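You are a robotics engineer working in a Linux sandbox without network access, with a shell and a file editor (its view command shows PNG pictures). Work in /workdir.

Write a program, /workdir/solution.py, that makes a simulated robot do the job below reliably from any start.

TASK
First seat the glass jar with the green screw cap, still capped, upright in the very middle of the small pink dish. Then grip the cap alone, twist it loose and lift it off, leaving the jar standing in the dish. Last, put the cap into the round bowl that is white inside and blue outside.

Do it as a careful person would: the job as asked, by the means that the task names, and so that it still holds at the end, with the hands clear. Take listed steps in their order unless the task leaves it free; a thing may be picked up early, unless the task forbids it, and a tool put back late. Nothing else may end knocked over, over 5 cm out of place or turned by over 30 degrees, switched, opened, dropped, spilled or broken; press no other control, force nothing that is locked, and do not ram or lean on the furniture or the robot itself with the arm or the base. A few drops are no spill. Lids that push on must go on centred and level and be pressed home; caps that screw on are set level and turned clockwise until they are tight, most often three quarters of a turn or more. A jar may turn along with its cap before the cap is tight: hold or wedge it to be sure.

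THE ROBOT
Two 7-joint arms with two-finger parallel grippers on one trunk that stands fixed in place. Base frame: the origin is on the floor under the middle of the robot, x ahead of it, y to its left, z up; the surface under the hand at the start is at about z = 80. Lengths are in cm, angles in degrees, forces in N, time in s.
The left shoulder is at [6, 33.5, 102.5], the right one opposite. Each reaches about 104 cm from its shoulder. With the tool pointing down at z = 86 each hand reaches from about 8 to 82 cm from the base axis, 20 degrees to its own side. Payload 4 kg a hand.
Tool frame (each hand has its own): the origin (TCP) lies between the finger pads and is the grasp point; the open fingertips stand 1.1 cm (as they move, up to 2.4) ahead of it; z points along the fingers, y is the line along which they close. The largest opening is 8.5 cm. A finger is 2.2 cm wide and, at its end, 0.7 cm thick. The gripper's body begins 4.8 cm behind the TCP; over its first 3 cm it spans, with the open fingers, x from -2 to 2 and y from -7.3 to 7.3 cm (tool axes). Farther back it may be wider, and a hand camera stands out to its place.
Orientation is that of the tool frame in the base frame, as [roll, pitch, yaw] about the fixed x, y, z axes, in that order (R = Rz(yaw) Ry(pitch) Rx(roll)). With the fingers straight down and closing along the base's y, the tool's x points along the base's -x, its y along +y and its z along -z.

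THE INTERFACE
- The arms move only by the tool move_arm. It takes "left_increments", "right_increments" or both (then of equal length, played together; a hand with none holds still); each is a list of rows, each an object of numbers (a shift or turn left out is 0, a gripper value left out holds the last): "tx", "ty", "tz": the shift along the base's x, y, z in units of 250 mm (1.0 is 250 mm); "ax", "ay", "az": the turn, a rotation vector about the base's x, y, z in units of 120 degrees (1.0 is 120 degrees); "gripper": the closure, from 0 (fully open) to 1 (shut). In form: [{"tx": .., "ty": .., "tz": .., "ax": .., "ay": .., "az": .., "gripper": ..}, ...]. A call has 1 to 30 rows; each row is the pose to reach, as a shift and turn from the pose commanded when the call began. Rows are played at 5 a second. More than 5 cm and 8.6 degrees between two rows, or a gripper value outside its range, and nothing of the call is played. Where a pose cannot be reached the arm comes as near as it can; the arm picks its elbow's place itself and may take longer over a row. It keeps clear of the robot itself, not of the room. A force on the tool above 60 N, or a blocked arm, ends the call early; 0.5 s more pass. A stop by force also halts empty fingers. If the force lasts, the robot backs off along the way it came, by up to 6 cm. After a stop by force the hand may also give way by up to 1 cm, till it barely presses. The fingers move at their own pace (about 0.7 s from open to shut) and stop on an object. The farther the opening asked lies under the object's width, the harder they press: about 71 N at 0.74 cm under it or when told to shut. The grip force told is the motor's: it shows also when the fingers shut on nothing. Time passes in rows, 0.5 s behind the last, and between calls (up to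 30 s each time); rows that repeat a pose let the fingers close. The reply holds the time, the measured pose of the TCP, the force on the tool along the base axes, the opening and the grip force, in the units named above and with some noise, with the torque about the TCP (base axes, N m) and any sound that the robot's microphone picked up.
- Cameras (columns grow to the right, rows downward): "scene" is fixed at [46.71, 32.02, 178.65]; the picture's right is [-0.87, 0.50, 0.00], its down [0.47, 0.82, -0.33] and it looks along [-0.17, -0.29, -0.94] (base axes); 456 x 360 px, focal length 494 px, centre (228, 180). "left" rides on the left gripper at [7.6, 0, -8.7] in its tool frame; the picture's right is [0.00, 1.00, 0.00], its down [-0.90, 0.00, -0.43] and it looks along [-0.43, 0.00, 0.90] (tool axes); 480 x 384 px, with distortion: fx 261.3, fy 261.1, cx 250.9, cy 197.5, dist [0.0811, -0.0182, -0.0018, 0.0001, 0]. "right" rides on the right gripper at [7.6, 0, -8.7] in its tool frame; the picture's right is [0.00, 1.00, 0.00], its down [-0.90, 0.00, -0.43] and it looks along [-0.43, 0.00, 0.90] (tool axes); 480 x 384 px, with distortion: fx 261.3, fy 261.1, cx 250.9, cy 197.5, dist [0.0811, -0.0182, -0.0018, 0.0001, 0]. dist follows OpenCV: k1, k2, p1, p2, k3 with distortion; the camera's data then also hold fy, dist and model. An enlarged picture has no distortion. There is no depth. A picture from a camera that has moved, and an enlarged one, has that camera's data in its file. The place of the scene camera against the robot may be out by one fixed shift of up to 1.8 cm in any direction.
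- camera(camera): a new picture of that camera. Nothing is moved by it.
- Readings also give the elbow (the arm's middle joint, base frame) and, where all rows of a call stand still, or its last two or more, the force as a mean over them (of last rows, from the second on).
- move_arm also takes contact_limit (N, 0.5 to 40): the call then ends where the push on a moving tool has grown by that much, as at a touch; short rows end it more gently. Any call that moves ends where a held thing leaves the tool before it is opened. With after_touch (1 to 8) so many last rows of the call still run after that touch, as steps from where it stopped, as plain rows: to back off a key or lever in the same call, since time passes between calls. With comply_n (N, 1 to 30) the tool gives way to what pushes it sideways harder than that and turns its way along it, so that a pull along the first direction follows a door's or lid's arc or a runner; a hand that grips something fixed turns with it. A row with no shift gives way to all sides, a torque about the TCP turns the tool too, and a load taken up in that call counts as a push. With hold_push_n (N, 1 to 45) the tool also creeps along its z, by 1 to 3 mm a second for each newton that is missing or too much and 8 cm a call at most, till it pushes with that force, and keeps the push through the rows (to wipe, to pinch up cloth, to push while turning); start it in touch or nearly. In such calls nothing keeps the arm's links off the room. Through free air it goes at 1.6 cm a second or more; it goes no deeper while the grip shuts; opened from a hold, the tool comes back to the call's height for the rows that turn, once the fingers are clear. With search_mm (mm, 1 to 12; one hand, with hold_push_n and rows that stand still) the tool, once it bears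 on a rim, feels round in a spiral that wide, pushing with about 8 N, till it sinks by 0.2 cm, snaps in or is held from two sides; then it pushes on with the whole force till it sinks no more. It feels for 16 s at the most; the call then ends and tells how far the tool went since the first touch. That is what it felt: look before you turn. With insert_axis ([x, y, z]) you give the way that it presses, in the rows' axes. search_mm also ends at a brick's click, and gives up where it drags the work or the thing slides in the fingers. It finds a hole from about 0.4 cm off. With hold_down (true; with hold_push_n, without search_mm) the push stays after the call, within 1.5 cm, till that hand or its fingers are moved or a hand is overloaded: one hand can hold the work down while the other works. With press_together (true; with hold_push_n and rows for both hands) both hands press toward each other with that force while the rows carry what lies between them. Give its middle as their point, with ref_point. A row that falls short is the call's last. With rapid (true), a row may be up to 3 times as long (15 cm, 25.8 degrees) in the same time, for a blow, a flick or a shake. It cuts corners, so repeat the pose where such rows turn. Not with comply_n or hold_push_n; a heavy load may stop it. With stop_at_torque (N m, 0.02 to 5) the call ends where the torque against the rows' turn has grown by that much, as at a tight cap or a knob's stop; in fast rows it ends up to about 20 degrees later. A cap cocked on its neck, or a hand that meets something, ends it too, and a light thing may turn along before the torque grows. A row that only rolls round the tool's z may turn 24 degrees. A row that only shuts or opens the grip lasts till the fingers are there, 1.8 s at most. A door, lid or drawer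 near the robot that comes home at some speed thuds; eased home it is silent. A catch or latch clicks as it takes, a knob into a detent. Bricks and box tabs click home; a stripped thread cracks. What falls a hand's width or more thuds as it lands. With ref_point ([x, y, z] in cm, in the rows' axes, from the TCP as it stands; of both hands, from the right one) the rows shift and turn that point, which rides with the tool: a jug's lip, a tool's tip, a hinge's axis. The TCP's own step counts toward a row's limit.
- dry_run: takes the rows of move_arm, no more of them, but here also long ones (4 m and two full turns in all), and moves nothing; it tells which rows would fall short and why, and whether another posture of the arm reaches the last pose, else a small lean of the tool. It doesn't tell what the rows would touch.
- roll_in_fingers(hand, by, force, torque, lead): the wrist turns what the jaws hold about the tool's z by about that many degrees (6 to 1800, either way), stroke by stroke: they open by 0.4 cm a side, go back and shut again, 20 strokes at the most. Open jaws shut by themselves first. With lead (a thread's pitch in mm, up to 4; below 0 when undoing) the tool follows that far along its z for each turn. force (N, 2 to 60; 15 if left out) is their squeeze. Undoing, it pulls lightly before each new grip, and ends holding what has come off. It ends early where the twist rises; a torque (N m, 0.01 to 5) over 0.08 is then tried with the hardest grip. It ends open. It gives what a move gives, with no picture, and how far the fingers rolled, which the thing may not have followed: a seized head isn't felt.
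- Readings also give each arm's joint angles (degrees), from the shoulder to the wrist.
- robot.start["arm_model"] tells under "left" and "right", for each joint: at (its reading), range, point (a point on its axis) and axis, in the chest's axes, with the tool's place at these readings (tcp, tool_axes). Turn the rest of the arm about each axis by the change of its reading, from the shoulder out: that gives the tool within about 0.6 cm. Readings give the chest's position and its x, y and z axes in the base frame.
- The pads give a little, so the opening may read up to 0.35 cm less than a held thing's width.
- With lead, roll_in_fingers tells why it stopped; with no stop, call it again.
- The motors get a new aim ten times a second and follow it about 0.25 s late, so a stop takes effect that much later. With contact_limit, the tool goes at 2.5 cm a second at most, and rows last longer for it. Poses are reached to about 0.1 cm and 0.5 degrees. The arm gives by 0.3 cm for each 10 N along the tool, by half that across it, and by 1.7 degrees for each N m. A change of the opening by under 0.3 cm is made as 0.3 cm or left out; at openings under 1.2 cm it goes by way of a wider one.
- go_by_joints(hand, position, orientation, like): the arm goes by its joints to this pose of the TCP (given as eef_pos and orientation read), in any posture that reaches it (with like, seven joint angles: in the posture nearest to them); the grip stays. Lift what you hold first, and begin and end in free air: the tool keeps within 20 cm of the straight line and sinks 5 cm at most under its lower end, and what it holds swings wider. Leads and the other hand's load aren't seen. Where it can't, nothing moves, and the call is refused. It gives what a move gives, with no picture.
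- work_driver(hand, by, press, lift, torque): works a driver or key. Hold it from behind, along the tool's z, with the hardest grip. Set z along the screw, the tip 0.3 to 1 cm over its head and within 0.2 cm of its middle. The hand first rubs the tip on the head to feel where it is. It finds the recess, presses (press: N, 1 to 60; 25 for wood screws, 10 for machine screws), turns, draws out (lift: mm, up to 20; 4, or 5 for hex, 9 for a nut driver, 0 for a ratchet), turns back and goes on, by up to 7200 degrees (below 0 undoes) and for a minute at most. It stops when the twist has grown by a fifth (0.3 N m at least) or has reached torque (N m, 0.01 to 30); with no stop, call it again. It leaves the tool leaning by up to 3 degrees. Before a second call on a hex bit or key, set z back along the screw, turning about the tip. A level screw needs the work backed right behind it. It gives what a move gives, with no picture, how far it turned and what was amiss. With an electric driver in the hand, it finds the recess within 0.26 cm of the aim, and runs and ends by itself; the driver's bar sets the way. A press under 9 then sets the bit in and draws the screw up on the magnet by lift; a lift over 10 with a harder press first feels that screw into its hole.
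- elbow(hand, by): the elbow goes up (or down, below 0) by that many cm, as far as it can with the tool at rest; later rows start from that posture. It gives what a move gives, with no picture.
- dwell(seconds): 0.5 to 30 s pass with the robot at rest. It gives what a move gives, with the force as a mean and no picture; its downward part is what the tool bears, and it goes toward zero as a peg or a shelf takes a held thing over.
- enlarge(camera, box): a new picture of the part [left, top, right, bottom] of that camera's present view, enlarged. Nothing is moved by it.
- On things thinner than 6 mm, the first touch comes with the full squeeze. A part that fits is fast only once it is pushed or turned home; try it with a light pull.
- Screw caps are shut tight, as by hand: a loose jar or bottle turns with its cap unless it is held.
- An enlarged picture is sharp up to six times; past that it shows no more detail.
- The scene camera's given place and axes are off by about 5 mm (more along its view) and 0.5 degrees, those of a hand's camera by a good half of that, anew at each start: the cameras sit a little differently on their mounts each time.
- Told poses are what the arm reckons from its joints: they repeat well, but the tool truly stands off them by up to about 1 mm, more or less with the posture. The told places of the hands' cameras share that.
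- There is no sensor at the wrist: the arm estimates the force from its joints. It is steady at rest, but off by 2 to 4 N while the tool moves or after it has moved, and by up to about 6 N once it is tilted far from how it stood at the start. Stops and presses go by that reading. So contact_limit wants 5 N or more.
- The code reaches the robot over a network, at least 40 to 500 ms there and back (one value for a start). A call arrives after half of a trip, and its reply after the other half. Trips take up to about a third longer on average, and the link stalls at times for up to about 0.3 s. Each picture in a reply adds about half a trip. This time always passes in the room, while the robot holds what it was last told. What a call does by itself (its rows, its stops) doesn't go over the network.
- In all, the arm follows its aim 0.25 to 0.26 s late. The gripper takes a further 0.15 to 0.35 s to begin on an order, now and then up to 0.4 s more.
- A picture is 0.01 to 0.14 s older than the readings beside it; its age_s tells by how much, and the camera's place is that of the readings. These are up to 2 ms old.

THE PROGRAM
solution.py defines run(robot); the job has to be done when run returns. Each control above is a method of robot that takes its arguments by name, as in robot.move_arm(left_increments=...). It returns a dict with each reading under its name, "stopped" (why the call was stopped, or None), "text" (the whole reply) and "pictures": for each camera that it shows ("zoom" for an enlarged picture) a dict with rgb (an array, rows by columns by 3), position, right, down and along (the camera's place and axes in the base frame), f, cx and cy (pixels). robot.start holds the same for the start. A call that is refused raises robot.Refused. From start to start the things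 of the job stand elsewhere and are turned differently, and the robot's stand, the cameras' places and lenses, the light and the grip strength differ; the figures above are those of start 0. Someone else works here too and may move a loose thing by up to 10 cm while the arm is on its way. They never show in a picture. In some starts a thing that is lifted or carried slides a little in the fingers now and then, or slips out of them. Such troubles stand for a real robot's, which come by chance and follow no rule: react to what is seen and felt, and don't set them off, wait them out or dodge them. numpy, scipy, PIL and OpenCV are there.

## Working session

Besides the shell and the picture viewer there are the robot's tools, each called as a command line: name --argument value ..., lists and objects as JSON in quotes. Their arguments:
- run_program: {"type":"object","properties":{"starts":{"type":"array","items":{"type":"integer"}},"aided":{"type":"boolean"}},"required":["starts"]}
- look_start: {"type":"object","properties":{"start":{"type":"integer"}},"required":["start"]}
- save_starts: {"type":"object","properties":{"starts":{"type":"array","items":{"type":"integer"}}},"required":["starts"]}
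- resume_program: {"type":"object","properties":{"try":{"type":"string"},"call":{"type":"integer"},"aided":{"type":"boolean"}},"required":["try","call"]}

Start 0 reads:
t: 0.0
left_eef_pos: [46.33, 50.8, 107.05]
left_orientation: [-180.0, 0.0, -180.0]
left_force: [0.0, 0.0, 0.0]
left_torque: [0.0, 0.0, 0.0]
left_width: 8.51
left_grip_force: 0.0
left_joint angles: [-2.4, 18.9, 31.1, 81.2, -9.7, 82.6, -146.6]
left_elbow: [19.91, 34.21, 142.2]
right_eef_pos: [37.61, 0.97, 105.43]
right_orientation: [180.0, 0.0, -180.0]
right_force: [0.0, 0.0, 0.0]
right_torque: [0.0, 0.0, 0.0]
right_width: 8.51
right_grip_force: 0.0
right_joint angles: [47.9, 21.5, 1.6, 78.2, -0.6, 80.4, 133.6]
right_elbow: [16.7, -21.89, 141.6]
chest position: [-0.01, -0.01, 102.49]
chest axes: [[1.0, 0.0, 0.0], [0.0, 1.0, 0.0], [0.0, 0.0, 1.0]]
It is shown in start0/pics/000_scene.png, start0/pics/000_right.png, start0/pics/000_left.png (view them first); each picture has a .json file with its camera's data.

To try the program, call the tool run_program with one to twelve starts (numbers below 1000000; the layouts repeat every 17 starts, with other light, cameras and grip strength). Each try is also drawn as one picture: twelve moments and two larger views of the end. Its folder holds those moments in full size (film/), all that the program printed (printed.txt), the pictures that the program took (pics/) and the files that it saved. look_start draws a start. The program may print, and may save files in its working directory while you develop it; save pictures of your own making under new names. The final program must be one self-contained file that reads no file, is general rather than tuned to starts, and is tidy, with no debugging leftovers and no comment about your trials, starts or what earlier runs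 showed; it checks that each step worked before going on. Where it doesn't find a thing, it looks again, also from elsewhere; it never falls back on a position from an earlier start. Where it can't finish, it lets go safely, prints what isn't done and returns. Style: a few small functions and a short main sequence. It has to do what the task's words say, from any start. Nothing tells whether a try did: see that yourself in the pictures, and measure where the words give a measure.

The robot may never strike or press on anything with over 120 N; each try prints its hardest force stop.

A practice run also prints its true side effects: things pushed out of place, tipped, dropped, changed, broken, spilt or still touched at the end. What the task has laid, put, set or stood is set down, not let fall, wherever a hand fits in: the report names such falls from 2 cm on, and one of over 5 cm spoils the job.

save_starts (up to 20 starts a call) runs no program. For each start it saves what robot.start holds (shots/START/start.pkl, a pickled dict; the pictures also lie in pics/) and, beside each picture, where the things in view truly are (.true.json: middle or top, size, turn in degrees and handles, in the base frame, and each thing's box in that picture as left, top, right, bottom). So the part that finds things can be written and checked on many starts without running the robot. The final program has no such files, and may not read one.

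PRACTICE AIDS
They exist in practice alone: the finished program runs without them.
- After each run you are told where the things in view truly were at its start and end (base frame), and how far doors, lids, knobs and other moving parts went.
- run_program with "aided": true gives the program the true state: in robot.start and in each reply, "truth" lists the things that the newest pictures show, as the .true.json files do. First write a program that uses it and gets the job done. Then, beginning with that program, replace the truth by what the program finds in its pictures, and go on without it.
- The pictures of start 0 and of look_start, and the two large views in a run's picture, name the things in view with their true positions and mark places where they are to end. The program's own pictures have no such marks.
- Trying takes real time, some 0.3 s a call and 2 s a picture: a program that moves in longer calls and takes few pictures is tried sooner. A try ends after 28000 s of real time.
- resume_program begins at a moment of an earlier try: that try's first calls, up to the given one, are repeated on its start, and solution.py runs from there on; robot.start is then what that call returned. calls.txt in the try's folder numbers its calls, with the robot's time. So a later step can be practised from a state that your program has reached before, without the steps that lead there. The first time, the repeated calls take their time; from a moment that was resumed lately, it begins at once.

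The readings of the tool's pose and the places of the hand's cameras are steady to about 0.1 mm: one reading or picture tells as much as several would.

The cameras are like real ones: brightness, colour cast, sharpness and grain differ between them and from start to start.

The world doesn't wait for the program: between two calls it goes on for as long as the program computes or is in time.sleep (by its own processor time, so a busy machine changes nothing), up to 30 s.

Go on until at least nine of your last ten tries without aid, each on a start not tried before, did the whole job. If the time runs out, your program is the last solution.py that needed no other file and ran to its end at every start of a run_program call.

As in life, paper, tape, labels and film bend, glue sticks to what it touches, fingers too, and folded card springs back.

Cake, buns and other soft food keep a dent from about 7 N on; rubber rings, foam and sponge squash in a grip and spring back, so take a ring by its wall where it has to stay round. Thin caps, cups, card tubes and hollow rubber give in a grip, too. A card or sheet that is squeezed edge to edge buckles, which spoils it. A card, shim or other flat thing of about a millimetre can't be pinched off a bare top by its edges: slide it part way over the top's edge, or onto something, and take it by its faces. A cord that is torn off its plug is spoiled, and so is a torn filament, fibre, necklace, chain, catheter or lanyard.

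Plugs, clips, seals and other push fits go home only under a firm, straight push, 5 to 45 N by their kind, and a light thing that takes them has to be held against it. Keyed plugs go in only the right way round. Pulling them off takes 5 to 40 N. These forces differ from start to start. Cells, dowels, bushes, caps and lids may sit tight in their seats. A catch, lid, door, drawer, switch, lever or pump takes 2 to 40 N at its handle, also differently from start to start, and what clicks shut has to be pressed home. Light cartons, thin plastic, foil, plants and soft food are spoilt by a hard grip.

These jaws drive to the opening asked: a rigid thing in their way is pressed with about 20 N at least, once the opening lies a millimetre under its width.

```bash
cd /workdir; ls -laR . | head -50; cat start0/pics/*.json; nproc; python3 -c "import cv2,scipy,numpy;print(cv2.__version__,scipy.__version__,numpy.__version__)"; pip list 2>/dev/null
```

```text
.:
total 16
drwxr-xr-x  4 agent agent 4096 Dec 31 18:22 .
drwxr-xr-x 22 root  root  4096 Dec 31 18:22 ..
drwxr-xr-x  2 agent agent 4096 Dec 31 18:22 pics
drwxr-xr-x  3 agent agent 4096 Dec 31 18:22 start0

./pics:
total 8
drwxr-xr-x 2 agent agent 4096 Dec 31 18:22 .
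drwxr-xr-x 4 agent agent 4096 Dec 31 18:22 ..

./start0:
total 12
drwxr-xr-x 3 agent agent 4096 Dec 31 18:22 .
drwxr-xr-x 4 agent agent 4096 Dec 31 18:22 ..
drwxr-xr-x 2 agent agent 4096 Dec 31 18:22 pics

./start0/pics:
total 768
drwxr-xr-x 2 agent agent   4096 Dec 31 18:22 .
drwxr-xr-x 3 agent agent   4096 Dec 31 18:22 ..
-rw-r--r-- 1 agent agent    272 Jan  1  1970 000_left.json
-rw-r--r-- 1 agent agent 235209 Jan  1  1970 000_left.png
-rw-r--r-- 1 agent agent    270 Jan  1  1970 000_right.json
-rw-r--r-- 1 agent agent 264076 Jan  1  1970 000_right.png
-rw-r--r-- 1 agent agent    194 Jan  1  1970 000_scene.json
-rw-r--r-- 1 agent agent 259248 Jan  1  1970 000_scene.png
{"position": [38.67, 50.79, 115.65], "right": [0.0012, 1.0, 0.0007], "down": [0.9021, -0.0015, 0.4315], "along": [0.4315, 0.0001, -0.9021], "f": 261.3, "cx": 250.9, "cy": 197.5, "fy": 261.1, "dist": [0.0811, -0.0182, -0.0018, 0.0001, 0], "model": "radial", "age_s": 0.072}{"position": [29.99, 1.04, 114.1], "right": [0.0005, 1.0, 0.0004], "down": [0.9022, -0.0007, 0.4313], "along": [0.4313, 0.0001, -0.9022], "f": 261.3, "cx": 250.9, "cy": 197.5, "fy": 261.1, "dist": [0.0811, -0.0182, -0.0018, 0.0001, 0], "model": "radial", "age_s": 0.085}{"position": [46.71, 32.02, 178.65], "right": [-0.8674, 0.4976, 0.0], "down": [0.4689, 0.8175, -0.3343], "along": [-0.1663, -0.29, -0.9425], "f": 494.5, "cx": 228.0, "cy": 180.0, "age_s": 0.072}2
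4.12.0 1.16.1 2.3.5
```

View /workdir/start0/pics/000_scene.png

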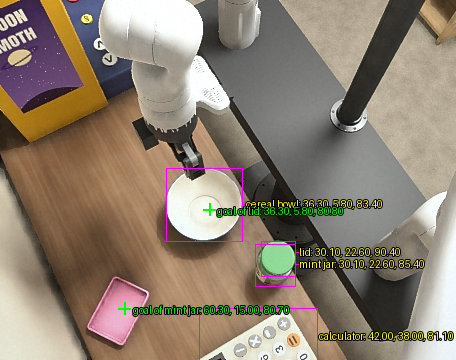

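View /workdir/start0/pics/000_right.png

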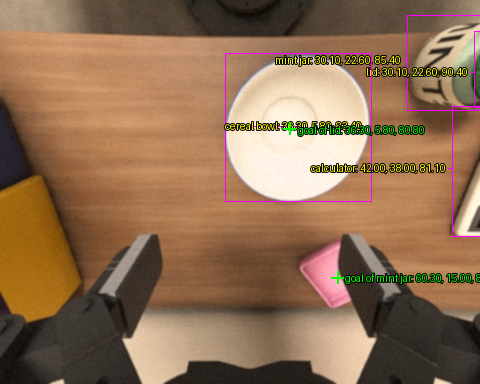

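View /workdir/start0/pics/000_left.png

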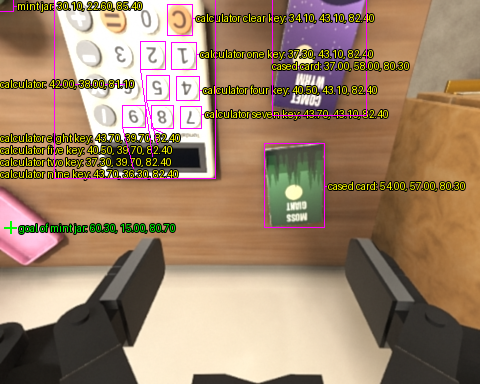

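save_starts --starts '[0,1,2,3,4,5,6,7,8,9,10,11,12,13,14,15,16]'

```text
shots/0: start.pkl, pics/000_scene.true.json, pics/000_right.true.json, pics/000_left.true.json
shots/1: start.pkl, pics/000_scene.true.json, pics/000_right.true.json, pics/000_left.true.json
shots/2: start.pkl, pics/000_scene.true.json, pics/000_right.true.json, pics/000_left.true.json
shots/3: start.pkl, pics/000_scene.true.json, pics/000_right.true.json, pics/000_left.true.json
shots/4: start.pkl, pics/000_scene.true.json, pics/000_right.true.json, pics/000_left.true.json
shots/5: start.pkl, pics/000_scene.true.json, pics/000_right.true.json, pics/000_left.true.json
shots/6: start.pkl, pics/000_scene.true.json, pics/000_right.true.json, pics/000_left.true.json
shots/7: start.pkl, pics/000_scene.true.json, pics/000_right.true.json, pics/000_left.true.json
shots/8: start.pkl, pics/000_scene.true.json, pics/000_right.true.json, pics/000_left.true.json
shots/9: start.pkl, pics/000_scene.true.json, pics/000_right.true.json, pics/000_left.true.json
shots/10: start.pkl, pics/000_scene.true.json, pics/000_right.true.json, pics/000_left.true.json
shots/11: start.pkl, pics/000_scene.true.json, pics/000_right.true.json, pics/000_left.true.json
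shots/12: start.pkl, pics/000_scene.true.json, pics/000_right.true.json, pics/000_left.true.json
shots/13: start.pkl, pics/000_scene.true.json, pics/000_right.true.json, pics/000_left.true.json
shots/14: start.pkl, pics/000_scene.true.json, pics/000_right.true.json, pics/000_left.true.json
shots/15: start.pkl, pics/000_scene.true.json, pics/000_right.true.json, pics/000_left.true.json
shots/16: start.pkl, pics/000_scene.true.json, pics/000_right.true.json, pics/000_left.true.json
```

```bash
cd /workdir; ls -R shots/0; cat shots/0/pics/000_scene.true.json; echo; python3 -c "
import pickle,pprint
s=pickle.load(open('shots/0/start.pkl','rb'))
for k,v in s.items():
    if k=='pictures':
        for c,p in v.items(): print(c,{a:(b if a!='rgb' else b.shape) for a,b in p.items()})
    else: print(k, v)
"
mkdir -p dev; python3 -c "
import cv2,numpy as np
for part,ids in enumerate([range(0,6),range(6,12),range(12,17)]):
    ims=[cv2.resize(cv2.imread(f'shots/{i}/pics/000_scene.png'),None,fx=1.4,fy=1.4,interpolation=cv2.INTER_CUBIC) for i in ids]
    for im,i in zip(ims,ids): cv2.putText(im,str(i),(5,25),0,0.9,(0,0,255),2)
    while len(ims)<6: ims.append(ims[0]*0)
    cv2.imwrite(f'dev/scene{part}.png',np.vstack([np.hstack(ims[:3]),np.hstack(ims[3:])]))
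"
```

```text
shots/0:
pics
start.pkl

shots/0/pics:
000_left.json
000_left.png
000_left.true.json
000_right.json
000_right.png
000_right.true.json
000_scene.json
000_scene.png
000_scene.true.json
{"time_s": 0.0, "things": [{"name": "mint jar", "centre": [30.1, 22.6, 85.4], "size": [7.2, 7.2, 10.8], "yaw": -1.0, "tilt": 0, "foot_top_z": [80.0, 90.8], "box": [255, 244, 295, 286]}, {"name": "jewellery dish", "top": [60.3, 15.0, 80.3], "size": [10.1, 7.1], "yaw": 35.0}, {"name": "lid", "centre": [30.1, 22.6, 90.4], "size": [6.1, 6.1, 1.5], "yaw": -1.0, "tilt": 0, "foot_top_z": [89.6, 91.1], "box": [261, 241, 295, 276]}, {"name": "cereal bowl", "top": [36.3, 5.8, 80.8], "size": [5.4, 5.4], "yaw": 25.0}, {"name": "cereal bowl", "centre": [36.3, 5.8, 83.4], "size": [15.0, 14.8, 6.8], "yaw": 25.0, "tilt": 0, "foot_top_z": [80.0, 86.8], "box": [166, 168, 242, 241]}, {"name": "calculator seven key", "centre": [43.7, 43.1, 82.4], "handles": [[43.7, 43.1, 82.6]], "moves": "slides", "axis": [0.0, 0.0, -1.0], "now": -0.0, "shut_open": [0.0, 0.2]}, {"name": "calculator four key", "centre": [40.5, 43.1, 82.4], "handles": [[40.5, 43.1, 82.6]], "moves": "slides", "axis": [0.0, 0.0, -1.0], "now": -0.0, "shut_open": [0.0, 0.2]}, {"name": "calculator eight key", "centre": [43.7, 39.7, 82.4], "handles": [[43.7, 39.7, 82.6]], "moves": "slides", "axis": [0.0, 0.0, -1.0], "now": -0.0, "shut_open": [0.0, 0.2]}, {"name": "calculator one key", "centre": [37.3, 43.1, 82.4], "handles": [[37.3, 43.1, 82.6]], "moves": "slides", "axis": [0.0, 0.0, -1.0], "now": -0.0, "shut_open": [0.0, 0.2]}, {"name": "calculator five key", "centre": [40.5, 39.7, 82.4], "handles": [[40.5, 39.7, 82.6]], "moves": "slides", "axis": [0.0, 0.0, -1.0], "now": -0.0, "shut_open": [0.0, 0.2]}, {"name": "cased card", "centre":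 [54.0, 57.0, 80.3], "size": [8.0, 12.5, 0.7], "yaw": -84.0, "tilt": 0, "foot_top_z": [80.0, 80.7]}, {"name": "calculator two key", "centre": [37.3, 39.7, 82.4], "handles": [[37.3, 39.7, 82.6]], "moves": "slides", "axis": [0.0, 0.0, -1.0], "now": -0.0, "shut_open": [0.0, 0.2]}, {"name": "calculator clear key", "centre": [34.1, 43.1, 82.4], "handles": [[34.1, 43.1, 82.6]], "moves": "slides", "axis": [0.0, 0.0, -1.0], "now": -0.0, "shut_open": [0.0, 0.2]}, {"name": "calculator nine key", "centre": [43.7, 36.3, 82.4], "handles": [[43.7, 36.3, 82.6]], "moves": "slides", "axis": [0.0, 0.0, -1.0], "now": -0.0, "shut_open": [0.0, 0.2]}, {"name": "calculator", "centre": [42.0, 38.0, 81.1], "size": [15.0, 20.0, 2.2], "yaw": -90.0, "tilt": 0, "foot_top_z": [80.0, 82.2], "box": [199, 308, 317, 360]}, {"name": "cased card", "centre": [37.0, 58.0, 80.3], "size": [8.0, 12.5, 0.7], "yaw": -98.0, "tilt": 0, "foot_top_z": [80.0, 80.7]}]}
stopped None
text t: 0.0
left_eef_pos: [46.33, 50.8, 107.05]
left_orientation: [-180.0, 0.0, -180.0]
left_force: [0.0, 0.0, 0.0]
left_torque: [0.0, 0.0, 0.0]
left_width: 8.51
left_grip_force: 0.0
left_joint angles: [-2.4, 18.9, 31.1, 81.2, -9.7, 82.6, -146.6]
left_elbow: [19.91, 34.21, 142.2]
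right_eef_pos: [37.61, 0.97, 105.43]
right_orientation: [180.0, 0.0, -180.0]
right_force: [0.0, 0.0, 0.0]
right_torque: [0.0, 0.0, 0.0]
right_width: 8.51
right_grip_force: 0.0
right_joint angles: [47.9, 21.5, 1.6, 78.2, -0.6, 80.4, 133.6]
right_elbow: [16.7, -21.89, 141.6]
chest position: [-0.01, -0.01, 102.49]
chest axes: [[1.0, 0.0, 0.0], [0.0, 1.0, 0.0], [0.0, 0.0, 1.0]]
t 0.0
left_eef_pos [46.33, 50.8, 107.05]
left_orientation [-180.0, 0.0, -180.0]
left_force [0.0, 0.0, 0.0]
left_torque [0.0, 0.0, 0.0]
left_width 8.51
left_grip_force 0.0
left_joint angles [-2.4, 18.9, 31.1, 81.2, -9.7, 82.6, -146.6]
left_elbow [19.91, 34.21, 142.2]
right_eef_pos [37.61, 0.97, 105.43]
right_orientation [180.0, 0.0, -180.0]
right_force [0.0, 0.0, 0.0]
right_torque [0.0, 0.0, 0.0]
right_width 8.51
right_grip_force 0.0
right_joint angles [47.9, 21.5, 1.6, 78.2, -0.6, 80.4, 133.6]
right_elbow [16.7, -21.89, 141.6]
chest position [-0.01, -0.01, 102.49]
chest axes [[1.0, 0.0, 0.0], [0.0, 1.0, 0.0], [0.0, 0.0, 1.0]]
scene {'position': array([ 46.71,  32.02, 178.65]), 'right': array([-0.8674,  0.4976,  0.    ]), 'down': array([ 0.4689,  0.8175, -0.3343]), 'along': array([-0.1663, -0.29  , -0.9425]), 'f': 494.5, 'cx': 228.0, 'cy': 180.0, 'age_s': 0.072, 'rgb': (360, 456, 3)}
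right {'position': array([ 29.99,   1.04, 114.1 ]), 'right': array([5.e-04, 1.e+00, 4.e-04]), 'down': array([ 9.022e-01, -7.000e-04,  4.313e-01]), 'along': array([ 4.313e-01,  1.000e-04, -9.022e-01]), 'f': 261.3, 'cx': 250.9, 'cy': 197.5, 'fy': 261.1, 'dist': array([ 0.0811, -0.0182, -0.0018,  0.0001,  0.    ]), 'model': 'radial', 'age_s': 0.085, 'rgb': (384, 480, 3)}
left {'position': array([ 38.67,  50.79, 115.65]), 'right': array([1.2e-03, 1.0e+00, 7.0e-04]), 'down': array([ 0.9021, -0.0015,  0.4315]), 'along': array([ 4.315e-01,  1.000e-04, -9.021e-01]), 'f': 261.3, 'cx': 250.9, 'cy': 197.5, 'fy': 261.1, 'dist': array([ 0.0811, -0.0182, -0.0018,  0.0001,  0.    ]), 'model': 'radial', 'age_s': 0.072, 'rgb': (384, 480, 3)}
arm_model {'left': {'at': [-2.39, 18.93, 31.08, 81.19, -9.71, 82.57, -146.62], 'range': [[-175.0, 175.0], [-126.0, 126.0], [-175.0, 175.0], [2.0, 145.0], [-175.0, 175.0], [-117.0, 117.0], [-175.0, 175.0]], 'point': [[6.0, 33.0, -12.84], [5.98, 33.54, 0.0], [12.77, 34.46, 19.9], [19.92, 34.21, 39.69], [37.52, 45.04, 36.88], [46.3, 50.8, 35.51], [46.3, 50.79, 18.76]], 'axis': [[0.0, 0.0, -1.0], [-0.0418, 0.9991, 0.0], [0.3242, 0.0135, 0.9459], [-0.5236, 0.8353, 0.1675], [0.8282, 0.5452, -0.1297], [-0.5498, 0.8353, 0.0003], [-0.0005, 0.0, -1.0]], 'slides': [False, False, False, False, False, False, False], 'tcp': [46.3, 50.79, 4.56], 'tool_axes': [[-1.0, 0.0004, 0.0005], [0.0004, 1.0, 0.0], [-0.0005, 0.0, -1.0]]}, 'right': {'at': [47.93, 21.47, 1.56, 78.17, -0.58, 80.42, 133.63], 'range': [[-175.0, 175.0], [-126.0, 126.0], [-175.0, 175.0], [2.0, 145.0], [-175.0, 175.0], [-117.0, 117.0], [-175.0, 175.0]], 'point': [[6.0, -33.0, -12.84], [6.4, -33.36, 0.0], [12.03, -28.07, 19.58], [16.73, -21.92, 39.15], [30.44, -6.6, 35.66], [37.64, 0.97, 33.88], [37.61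, 0.97, 17.14]], 'axis': [[0.0, 0.0, 1.0], [-0.7423, 0.6701, 0.0], [-0.2453, -0.2717, -0.9306], [-0.7251, 0.6886, -0.0099], [-0.6801, -0.7138, 0.1673], [-0.7239, 0.6899, 0.0001], [0.0007, 0.0006, 1.0]], 'slides': [False, False, False, False, False, False, False], 'tcp': [37.6, 0.97, 2.93], 'tool_axes': [[-1.0, -0.0002, 0.0007], [-0.0002, 1.0, -0.0006], [-0.0007, -0.0006, -1.0]]}}
```

View /workdir/dev/scene0.png

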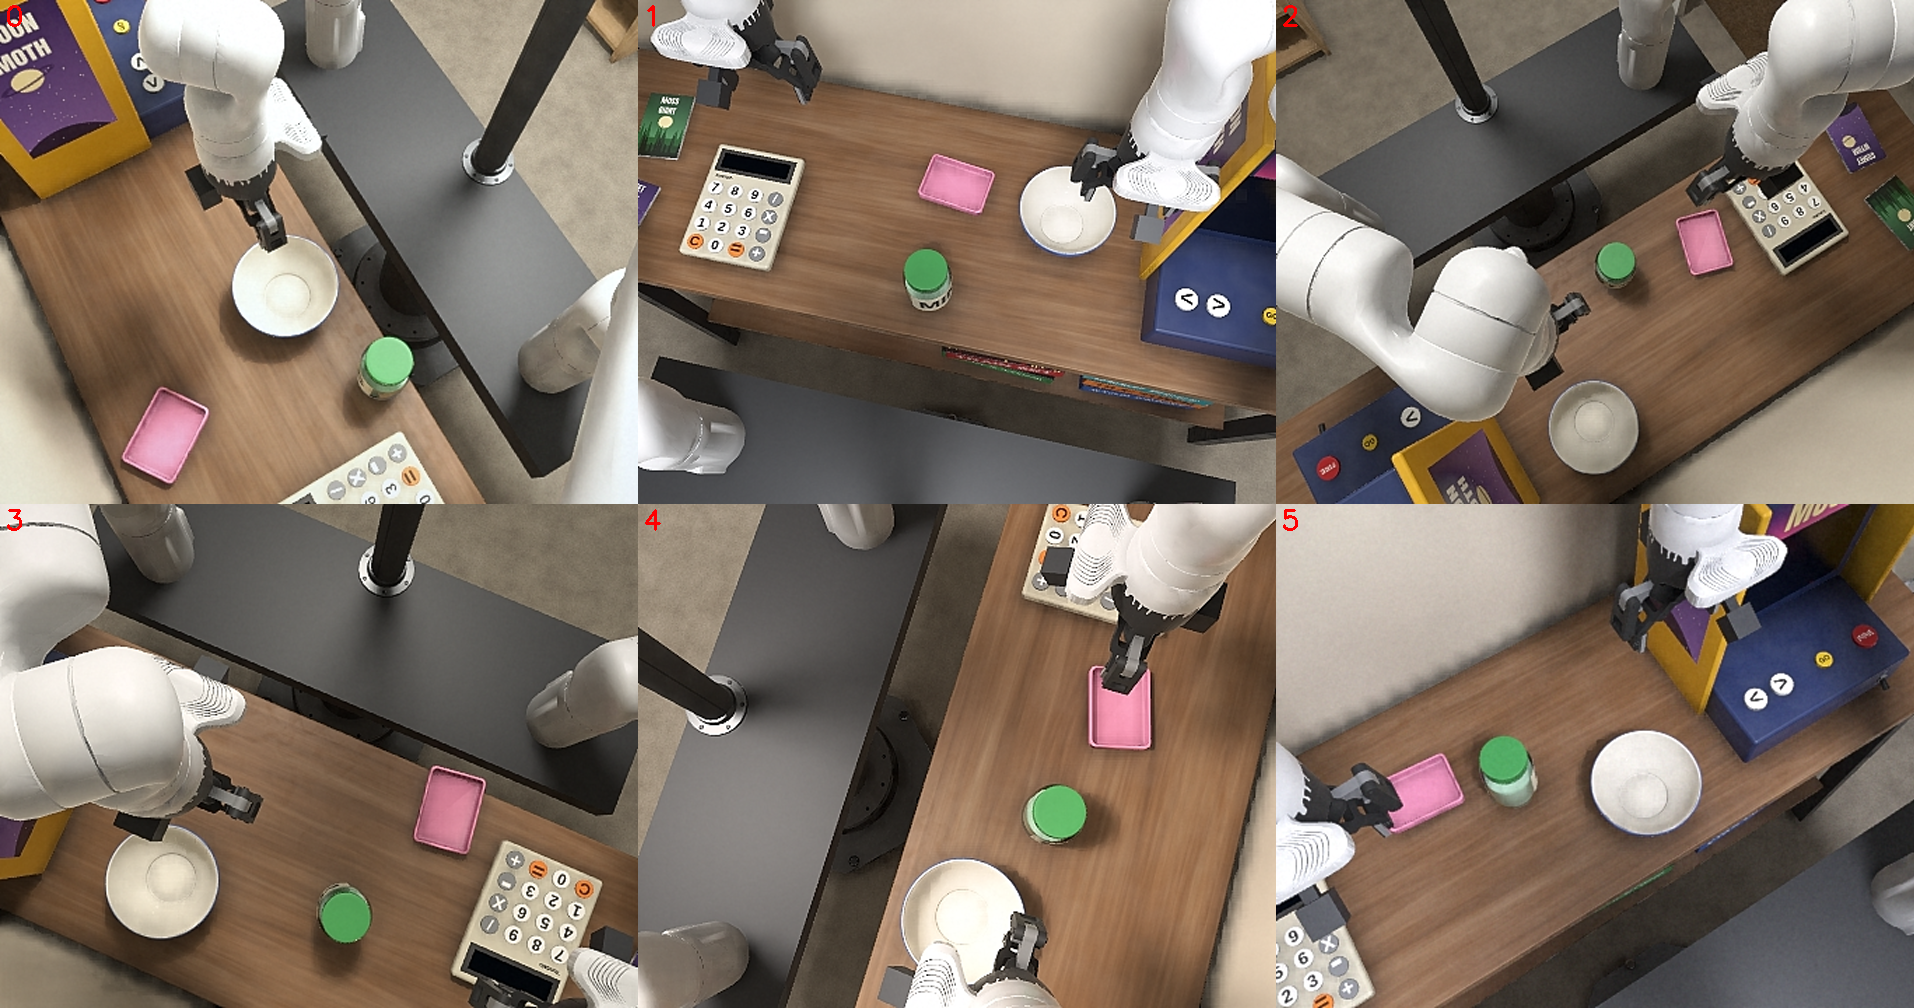

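View /workdir/dev/scene1.png

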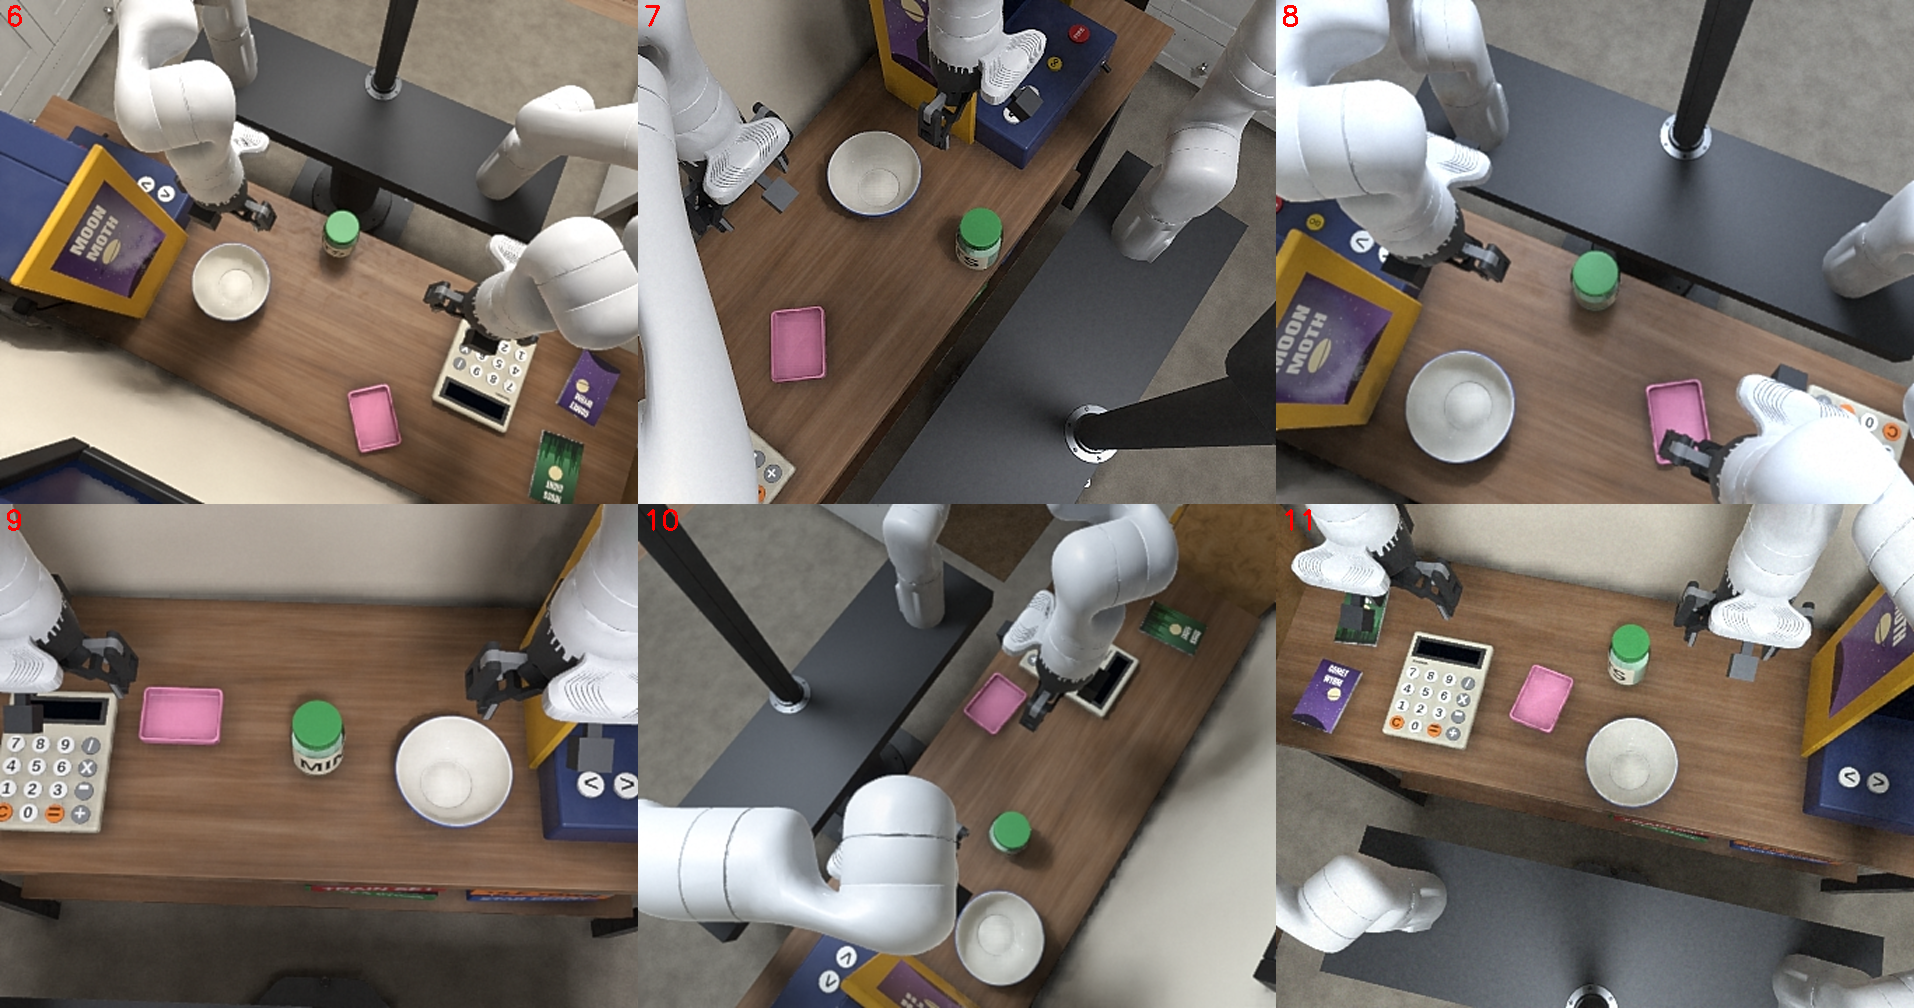

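View /workdir/dev/scene2.png

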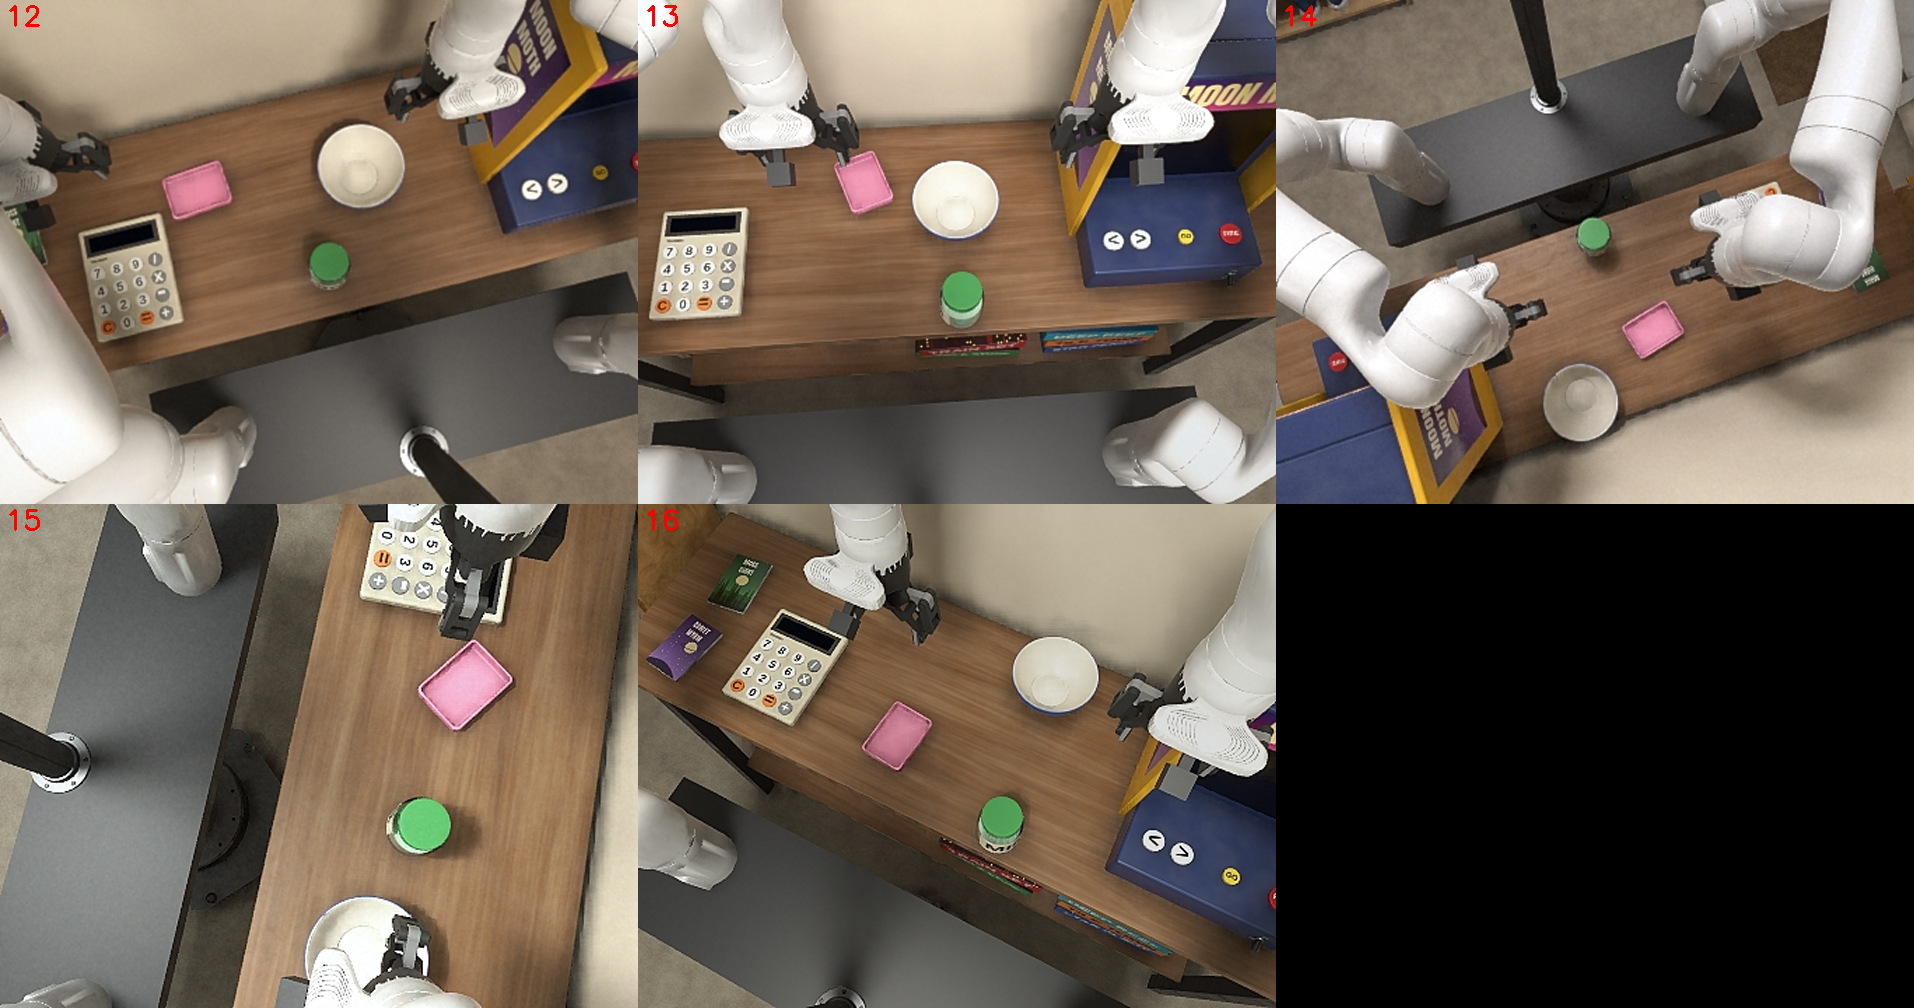

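```bash
cd /workdir; cat > dev/tab.py <<'E'
import json,pickle,glob,numpy as np
for i in range(17):
    th={}
    for c in ['scene','left','right']:
        for t in json.load(open(f'shots/{i}/pics/000_{c}.true.json'))['things']:
            th.setdefault((t['name'],'top' in t),t)
    s=pickle.load(open(f'shots/{i}/start.pkl','rb'))
    def g(n,top=False):
        t=th.get((n,top))
        return None if t is None else (t.get('centre',t.get('top')),t.get('size'),t.get('yaw'))
    print(i,'jar',g('mint jar'),'lid',g('lid')[:2] if g('lid') else None)
    print('   dish',g('jewellery dish',True),g('jewellery dish'),'bowl',g('cereal bowl'))
    print('   calc',g('calculator'),'L',s['left_eef_pos'],s['left_orientation'],'R',s['right_eef_pos'],s['right_orientation'],'chest',s['chest position'], 'cam',s['pictures']['scene']['position'],s['pictures']['scene']['f'])
    if i in (6,13): print([(k[0],t.get('centre'),t.get('size'),t.get('yaw')) for k,t in th.items() if 'key' not in k[0]])
E
python3 dev/tab.py
```

```text
0 jar ([30.1, 22.6, 85.4], [7.2, 7.2, 10.8], -1.0) lid ([30.1, 22.6, 90.4], [6.1, 6.1, 1.5])
   dish ([60.3, 15.0, 80.3], [10.1, 7.1], 35.0) None bowl ([36.3, 5.8, 83.4], [15.0, 14.8, 6.8], 25.0)
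   calc ([42.0, 38.0, 81.1], [15.0, 20.0, 2.2], -90.0) L [46.33, 50.8, 107.05] [-180.0, 0.0, -180.0] R [37.61, 0.97, 105.43] [180.0, 0.0, -180.0] chest [-0.01, -0.01, 102.49] cam [ 46.71  32.02 178.65] 494.5
1 jar ([34.4, 5.2, 85.4], [7.2, 7.2, 10.8], 2.0) lid ([34.4, 5.2, 90.4], [6.1, 6.1, 1.5])
   dish ([53.0, 4.7, 80.3], [10.1, 7.1], 82.0) None bowl ([49.7, -13.5, 83.4], [15.0, 14.8, 6.8], -149.0)
   calc None L [47.25, 26.86, 110.06] [-179.9, 0.0, -180.0] R [42.32, -17.94, 108.55] [180.0, 0.0, -180.0] chest [-0.01, 0.01, 102.5] cam [  9.85  -4.94 171.37] 434.2
2 jar ([39.6, 5.2, 85.4], [7.2, 7.2, 10.8], 11.0) lid ([39.6, 5.2, 90.4], [6.1, 6.1, 1.5])
   dish ([44.1, 21.9, 80.3], [10.1, 7.1], -17.0) ([44.1, 21.9, 80.9], [11.0, 8.0, 1.8], -17.0) bowl ([60.6, -12.2, 83.4], [15.0, 14.8, 6.8], 107.0)
   calc None L [40.76, 21.19, 112.48] [180.0, 0.0, 180.0] R [44.73, -10.61, 112.89] [-180.0, 0.0, -179.9] chest [-0.01, 0.02, 102.48] cam [ 50.09  -5.17 176.67] 377.5
3 jar ([44.8, 13.7, 85.4], [7.2, 7.2, 10.8], 43.0) lid ([44.8, 13.7, 90.4], [6.1, 6.1, 1.5])
   dish ([26.2, 22.1, 80.3], [10.1, 7.1], -172.0) None bowl None
   calc ([37.0, 38.0, 81.1], [15.0, 20.0, 2.2], -90.0) L [43.97, 31.89, 111.46] [-180.0, 0.0, 179.8] R [37.05, -6.66, 114.48] [-180.0, 0.0, 180.0] chest [-0.02, -0.02, 102.48] cam [ 37.11   6.13 177.92] 494.5
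4 jar ([43.8, -2.3, 85.4], [7.2, 7.2, 10.8], 92.0) lid ([43.8, -2.3, 90.4], [6.1, 6.1, 1.5])
   dish ([48.9, 14.4, 80.3], [10.1, 7.1], 105.0) ([48.9, 14.4, 80.9], [11.0, 8.0, 1.8], 105.0) bowl ([36.7, -17.8, 83.4], [15.0, 14.8, 6.8], -133.0)
   calc None L [43.4, 15.19, 105.72] [-180.0, 0.0, 180.0] R [40.9, -20.91, 108.52] [179.9, 0.0, -179.9] chest [0.02, 0.01, 102.5] cam [ 33.26 -10.46 170.46] 491.2
5 jar ([47.9, 7.2, 85.4], [7.2, 7.2, 10.8], 65.0) lid ([47.9, 7.2, 90.4], [6.1, 6.1, 1.5])
   dish ([53.6, 19.2, 80.3], [10.1, 7.1], 86.0) None bowl ([36.7, -7.9, 83.4], [15.0, 14.8, 6.8], 8.0)
   calc None L [38.03, 25.85, 114.62] [180.0, 0.1, -179.9] R [43.81, -14.0, 110.85] [180.0, 0.0, 180.0] chest [0.0, -0.0, 102.49] cam [ 14.64  14.23 169.39] 472.3
6 jar ([35.8, 6.8, 85.4], [7.2, 7.2, 10.8], 29.0) lid ([35.8, 6.8, 90.4], [6.1, 6.1, 1.5])
   dish ([64.7, 27.0, 80.3], [10.1, 7.1], -143.0) None bowl ([53.3, -8.2, 83.4], [15.0, 14.8, 6.8], 54.0)
   calc None L [45.51, 29.75, 107.55] [-180.0, 0.1, -179.9] R [45.13, -8.56, 106.04] [180.0, 0.0, 179.9] chest [0.01, 0.0, 102.49] cam [ 59.54  12.31 175.55] 342.9
[('mint jar', [35.8, 6.8, 85.4], [7.2, 7.2, 10.8], 29.0), ('jewellery dish', None, [10.1, 7.1], -143.0), ('lid', [35.8, 6.8, 90.4], [6.1, 6.1, 1.5], 29.0), ('cereal bowl', None, [5.4, 5.4], 54.0), ('cereal bowl', [53.3, -8.2, 83.4], [15.0, 14.8, 6.8], 54.0), ('arcade game left button', [43.5, -27.0, 88.2], None, None), ('arcade game right button', [43.5, -31.5, 88.2], None, None)]
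7 jar ([25.7, -12.1, 85.4], [7.2, 7.2, 10.8], 116.0) lid ([25.7, -12.1, 90.4], [6.1, 6.1, 1.5])
   dish ([38.8, 16.9, 80.3], [10.1, 7.1], -47.0) ([38.8, 16.9, 80.9], [11.0, 8.0, 1.8], -47.0) bowl ([45.6, -11.0, 83.4], [15.0, 14.8, 6.8], -117.0)
   calc None L [45.52, 6.65, 110.17] [180.0, 0.0, -179.9] R [33.18, -17.56, 107.01] [179.9, -0.1, -179.8] chest [-0.0, -0.0, 102.48] cam [  9.3   16.45 172.85] 427.3
8 jar ([25.5, -3.8, 85.4], [7.2, 7.2, 10.8], -98.0) lid ([25.5, -3.8, 90.4], [6.1, 6.1, 1.5])
   dish ([39.2, 14.8, 80.3], [10.1, 7.1], 30.0) ([39.2, 14.8, 80.9], [11.0, 8.0, 1.8], 30.0) bowl ([48.9, -14.2, 83.4], [15.0, 14.8, 6.8], -20.0)
   calc None L [42.6, 17.29, 113.3] [179.9, 0.0, 180.0] R [33.14, -17.76, 109.25] [-179.9, 0.0, -179.9] chest [-0.02, -0.0, 102.47] cam [ 41.     3.17 176.5 ] 469.2
9 jar ([49.5, 2.2, 85.4], [7.2, 7.2, 10.8], -27.0) lid ([49.5, 2.2, 90.4], [6.1, 6.1, 1.5])
   dish ([54.1, 21.3, 80.3], [10.1, 7.1], -90.0) ([54.1, 21.3, 80.9], [11.0, 8.0, 1.8], -90.0) bowl None
   calc ([47.0, 38.0, 81.1], [15.0, 20.0, 2.2], -90.0) L [47.04, 27.19, 105.37] [180.0, 0.0, -179.9] R [42.33, -17.94, 113.72] [180.0, -0.1, 180.0] chest [-0.01, 0.01, 102.48] cam [ 16.56   1.93 168.64] 494.5
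10 jar ([49.2, 0.2, 85.4], [7.2, 7.2, 10.8], 129.0) lid ([49.2, 0.2, 90.4], [6.1, 6.1, 1.5])
   dish ([32.8, 21.0, 80.3], [10.1, 7.1], -94.0) ([32.8, 21.0, 80.9], [11.0, 8.0, 1.8], -94.0) bowl None
   calc ([42.0, 38.0, 81.1], [15.0, 20.0, 2.2], -90.0) L [42.84, 16.69, 107.63] [-180.0, 0.0, 179.9] R [43.61, -14.6, 114.18] [180.0, 0.0, -179.9] chest [-0.0, -0.0, 102.48] cam [ 47.49 -14.23 176.79] 366.8
11 jar ([53.2, 5.8, 85.4], [7.2, 7.2, 10.8], 174.0) lid ([53.2, 5.8, 90.4], [6.1, 6.1, 1.5])
   dish ([44.0, 19.6, 80.3], [10.1, 7.1], -10.0) None bowl None
   calc ([42.0, 38.0, 81.1], [15.0, 20.0, 2.2], -90.0) L [43.01, 33.33, 109.82] [-180.0, 0.1, -179.9] R [45.43, -6.89, 110.3] [180.0, 0.1, -179.9] chest [-0.0, -0.0, 102.48] cam [ 12.56   2.59 168.63] 376.6
12 jar ([29.7, 8.8, 85.4], [7.2, 7.2, 10.8], -75.0) lid ([29.7, 8.8, 90.4], [6.1, 6.1, 1.5])
   dish ([49.5, 28.3, 80.3], [10.1, 7.1], -85.0) None bowl ([45.0, -0.8, 83.4], [15.0, 14.8, 6.8], 176.0)
   calc ([37.0, 43.0, 81.1], [15.0, 20.0, 2.2], -90.0) L [47.57, 40.84, 105.32] [-180.0, 0.0, 180.0] R [44.87, -9.57, 106.09] [-179.9, -0.1, -179.9] chest [-0.01, 0.02, 102.48] cam [ 19.22  12.36 172.28] 376.5
13 jar ([30.8, -6.6, 85.4], [7.2, 7.2, 10.8], 113.0) lid ([30.8, -6.6, 90.4], [6.1, 6.1, 1.5])
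   dish ([56.1, 9.8, 80.3], [10.1, 7.1], -160.0) ([56.1, 9.8, 80.9], [11.0, 8.0, 1.8], -160.0) bowl ([48.7, -6.8, 83.4], [15.0, 14.8, 6.8], -99.0)
   calc None L [44.1, 12.93, 109.45] [180.0, 0.0, -180.0] R [39.17, -24.14, 114.63] [179.9, 0.1, 180.0] chest [0.01, 0.01, 102.49] cam [  4.57  -3.76 170.11] 394.1
[('mint jar', [30.8, -6.6, 85.4], [7.2, 7.2, 10.8], 113.0), ('jewellery dish', None, [10.1, 7.1], -160.0), ('lid', [30.8, -6.6, 90.4], [6.1, 6.1, 1.5], 113.0), ('cereal bowl', None, [5.4, 5.4], -99.0), ('arcade game', [47.5, -42.0, 101.3], [30.4, 29.0, 42.5], -90.0), ('arcade game left button', [38.5, -32.0, 88.2], None, None), ('arcade game right button', [38.5, -36.5, 88.2], None, None), ('jewellery dish', [56.1, 9.8, 80.9], [11.0, 8.0, 1.8], -160.0), ('arcade game start button', [38.5, -44.0, 88.2], None, None), ('cereal bowl', [48.7, -6.8, 83.4], [15.0, 14.8, 6.8], -99.0)]
14 jar ([31.1, -1.3, 85.4], [7.2, 7.2, 10.8], 87.0) lid ([31.1, -1.3, 90.4], [6.1, 6.1, 1.5])
   dish ([53.4, 4.3, 80.3], [10.1, 7.1], -78.0) ([53.4, 4.3, 80.9], [11.0, 8.0, 1.8], -78.0) bowl None
   calc None L [43.8, 14.05, 107.82] [-179.9, 0.0, -180.0] R [41.62, -19.66, 108.18] [180.0, 0.1, -180.0] chest [0.01, 0.03, 102.46] cam [ 41.54  -4.81 178.6 ] 325.3
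15 jar ([45.3, 0.3, 85.4], [7.2, 7.2, 10.8], 174.0) lid ([45.3, 0.3, 90.4], [6.1, 6.1, 1.5])
   dish ([48.6, 21.0, 80.3], [10.1, 7.1], 53.0) ([48.6, 21.0, 80.9], [11.0, 8.0, 1.8], 53.0) bowl ([41.9, -16.7, 83.4], [15.0, 14.8, 6.8], 102.0)
   calc None L [41.23, 20.35, 115.05] [-179.9, 0.0, -179.9] R [42.61, -17.29, 107.37] [179.9, 0.1, 180.0] chest [0.0, 0.0, 102.47] cam [ 34.65  -8.69 171.18] 494.5
16 jar ([31.0, -10.1, 85.4], [7.2, 7.2, 10.8], -2.0) lid ([31.0, -10.1, 90.4], [6.1, 6.1, 1.5])
   dish ([38.7, 12.9, 80.3], [10.1, 7.1], -6.0) ([38.7, 12.9, 80.9], [11.0, 8.0, 1.8], -6.0) bowl None
   calc None L [43.87, 13.96, 108.04] [-179.9, 0.0, 180.0] R [39.3, -23.74, 115.04] [180.0, 0.0, 180.0] chest [-0.01, 0.01, 102.49] cam [  8.6  -13.63 170.3 ] 396.1
```

look_start --start 13

```text
t: 0.0
left_eef_pos: [44.1, 12.93, 109.45]
left_orientation: [180.0, 0.0, -180.0]
left_force: [0.0, 0.0, 0.0]
left_torque: [0.0, 0.0, 0.0]
left_width: 8.52
left_grip_force: 0.0
left_joint angles: [5.6, 19.1, -32.1, 77.5, 10.0, 86.2, 143.0]
left_elbow: [19.4, 32.29, 142.39]
right_eef_pos: [39.17, -24.14, 114.63]
right_orientation: [179.9, 0.1, 180.0]
right_force: [0.0, 0.0, 0.0]
right_torque: [0.0, 0.0, 0.0]
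right_width: 8.52
right_grip_force: 0.1
right_joint angles: [-45.4, 26.3, -94.8, 82.6, 26.6, 98.7, 134.4]
right_elbow: [17.81, -46.79, 140.5]
chest position: [0.01, 0.01, 102.49]
chest axes: [[1.0, 0.0004, 0.0], [-0.0004, 1.0, 0.0], [0.0, 0.0, 1.0]]
pictures: runs/002_start13/pics/000_scene.png, runs/002_start13/pics/000_right.png, runs/002_start13/pics/000_left.png
```

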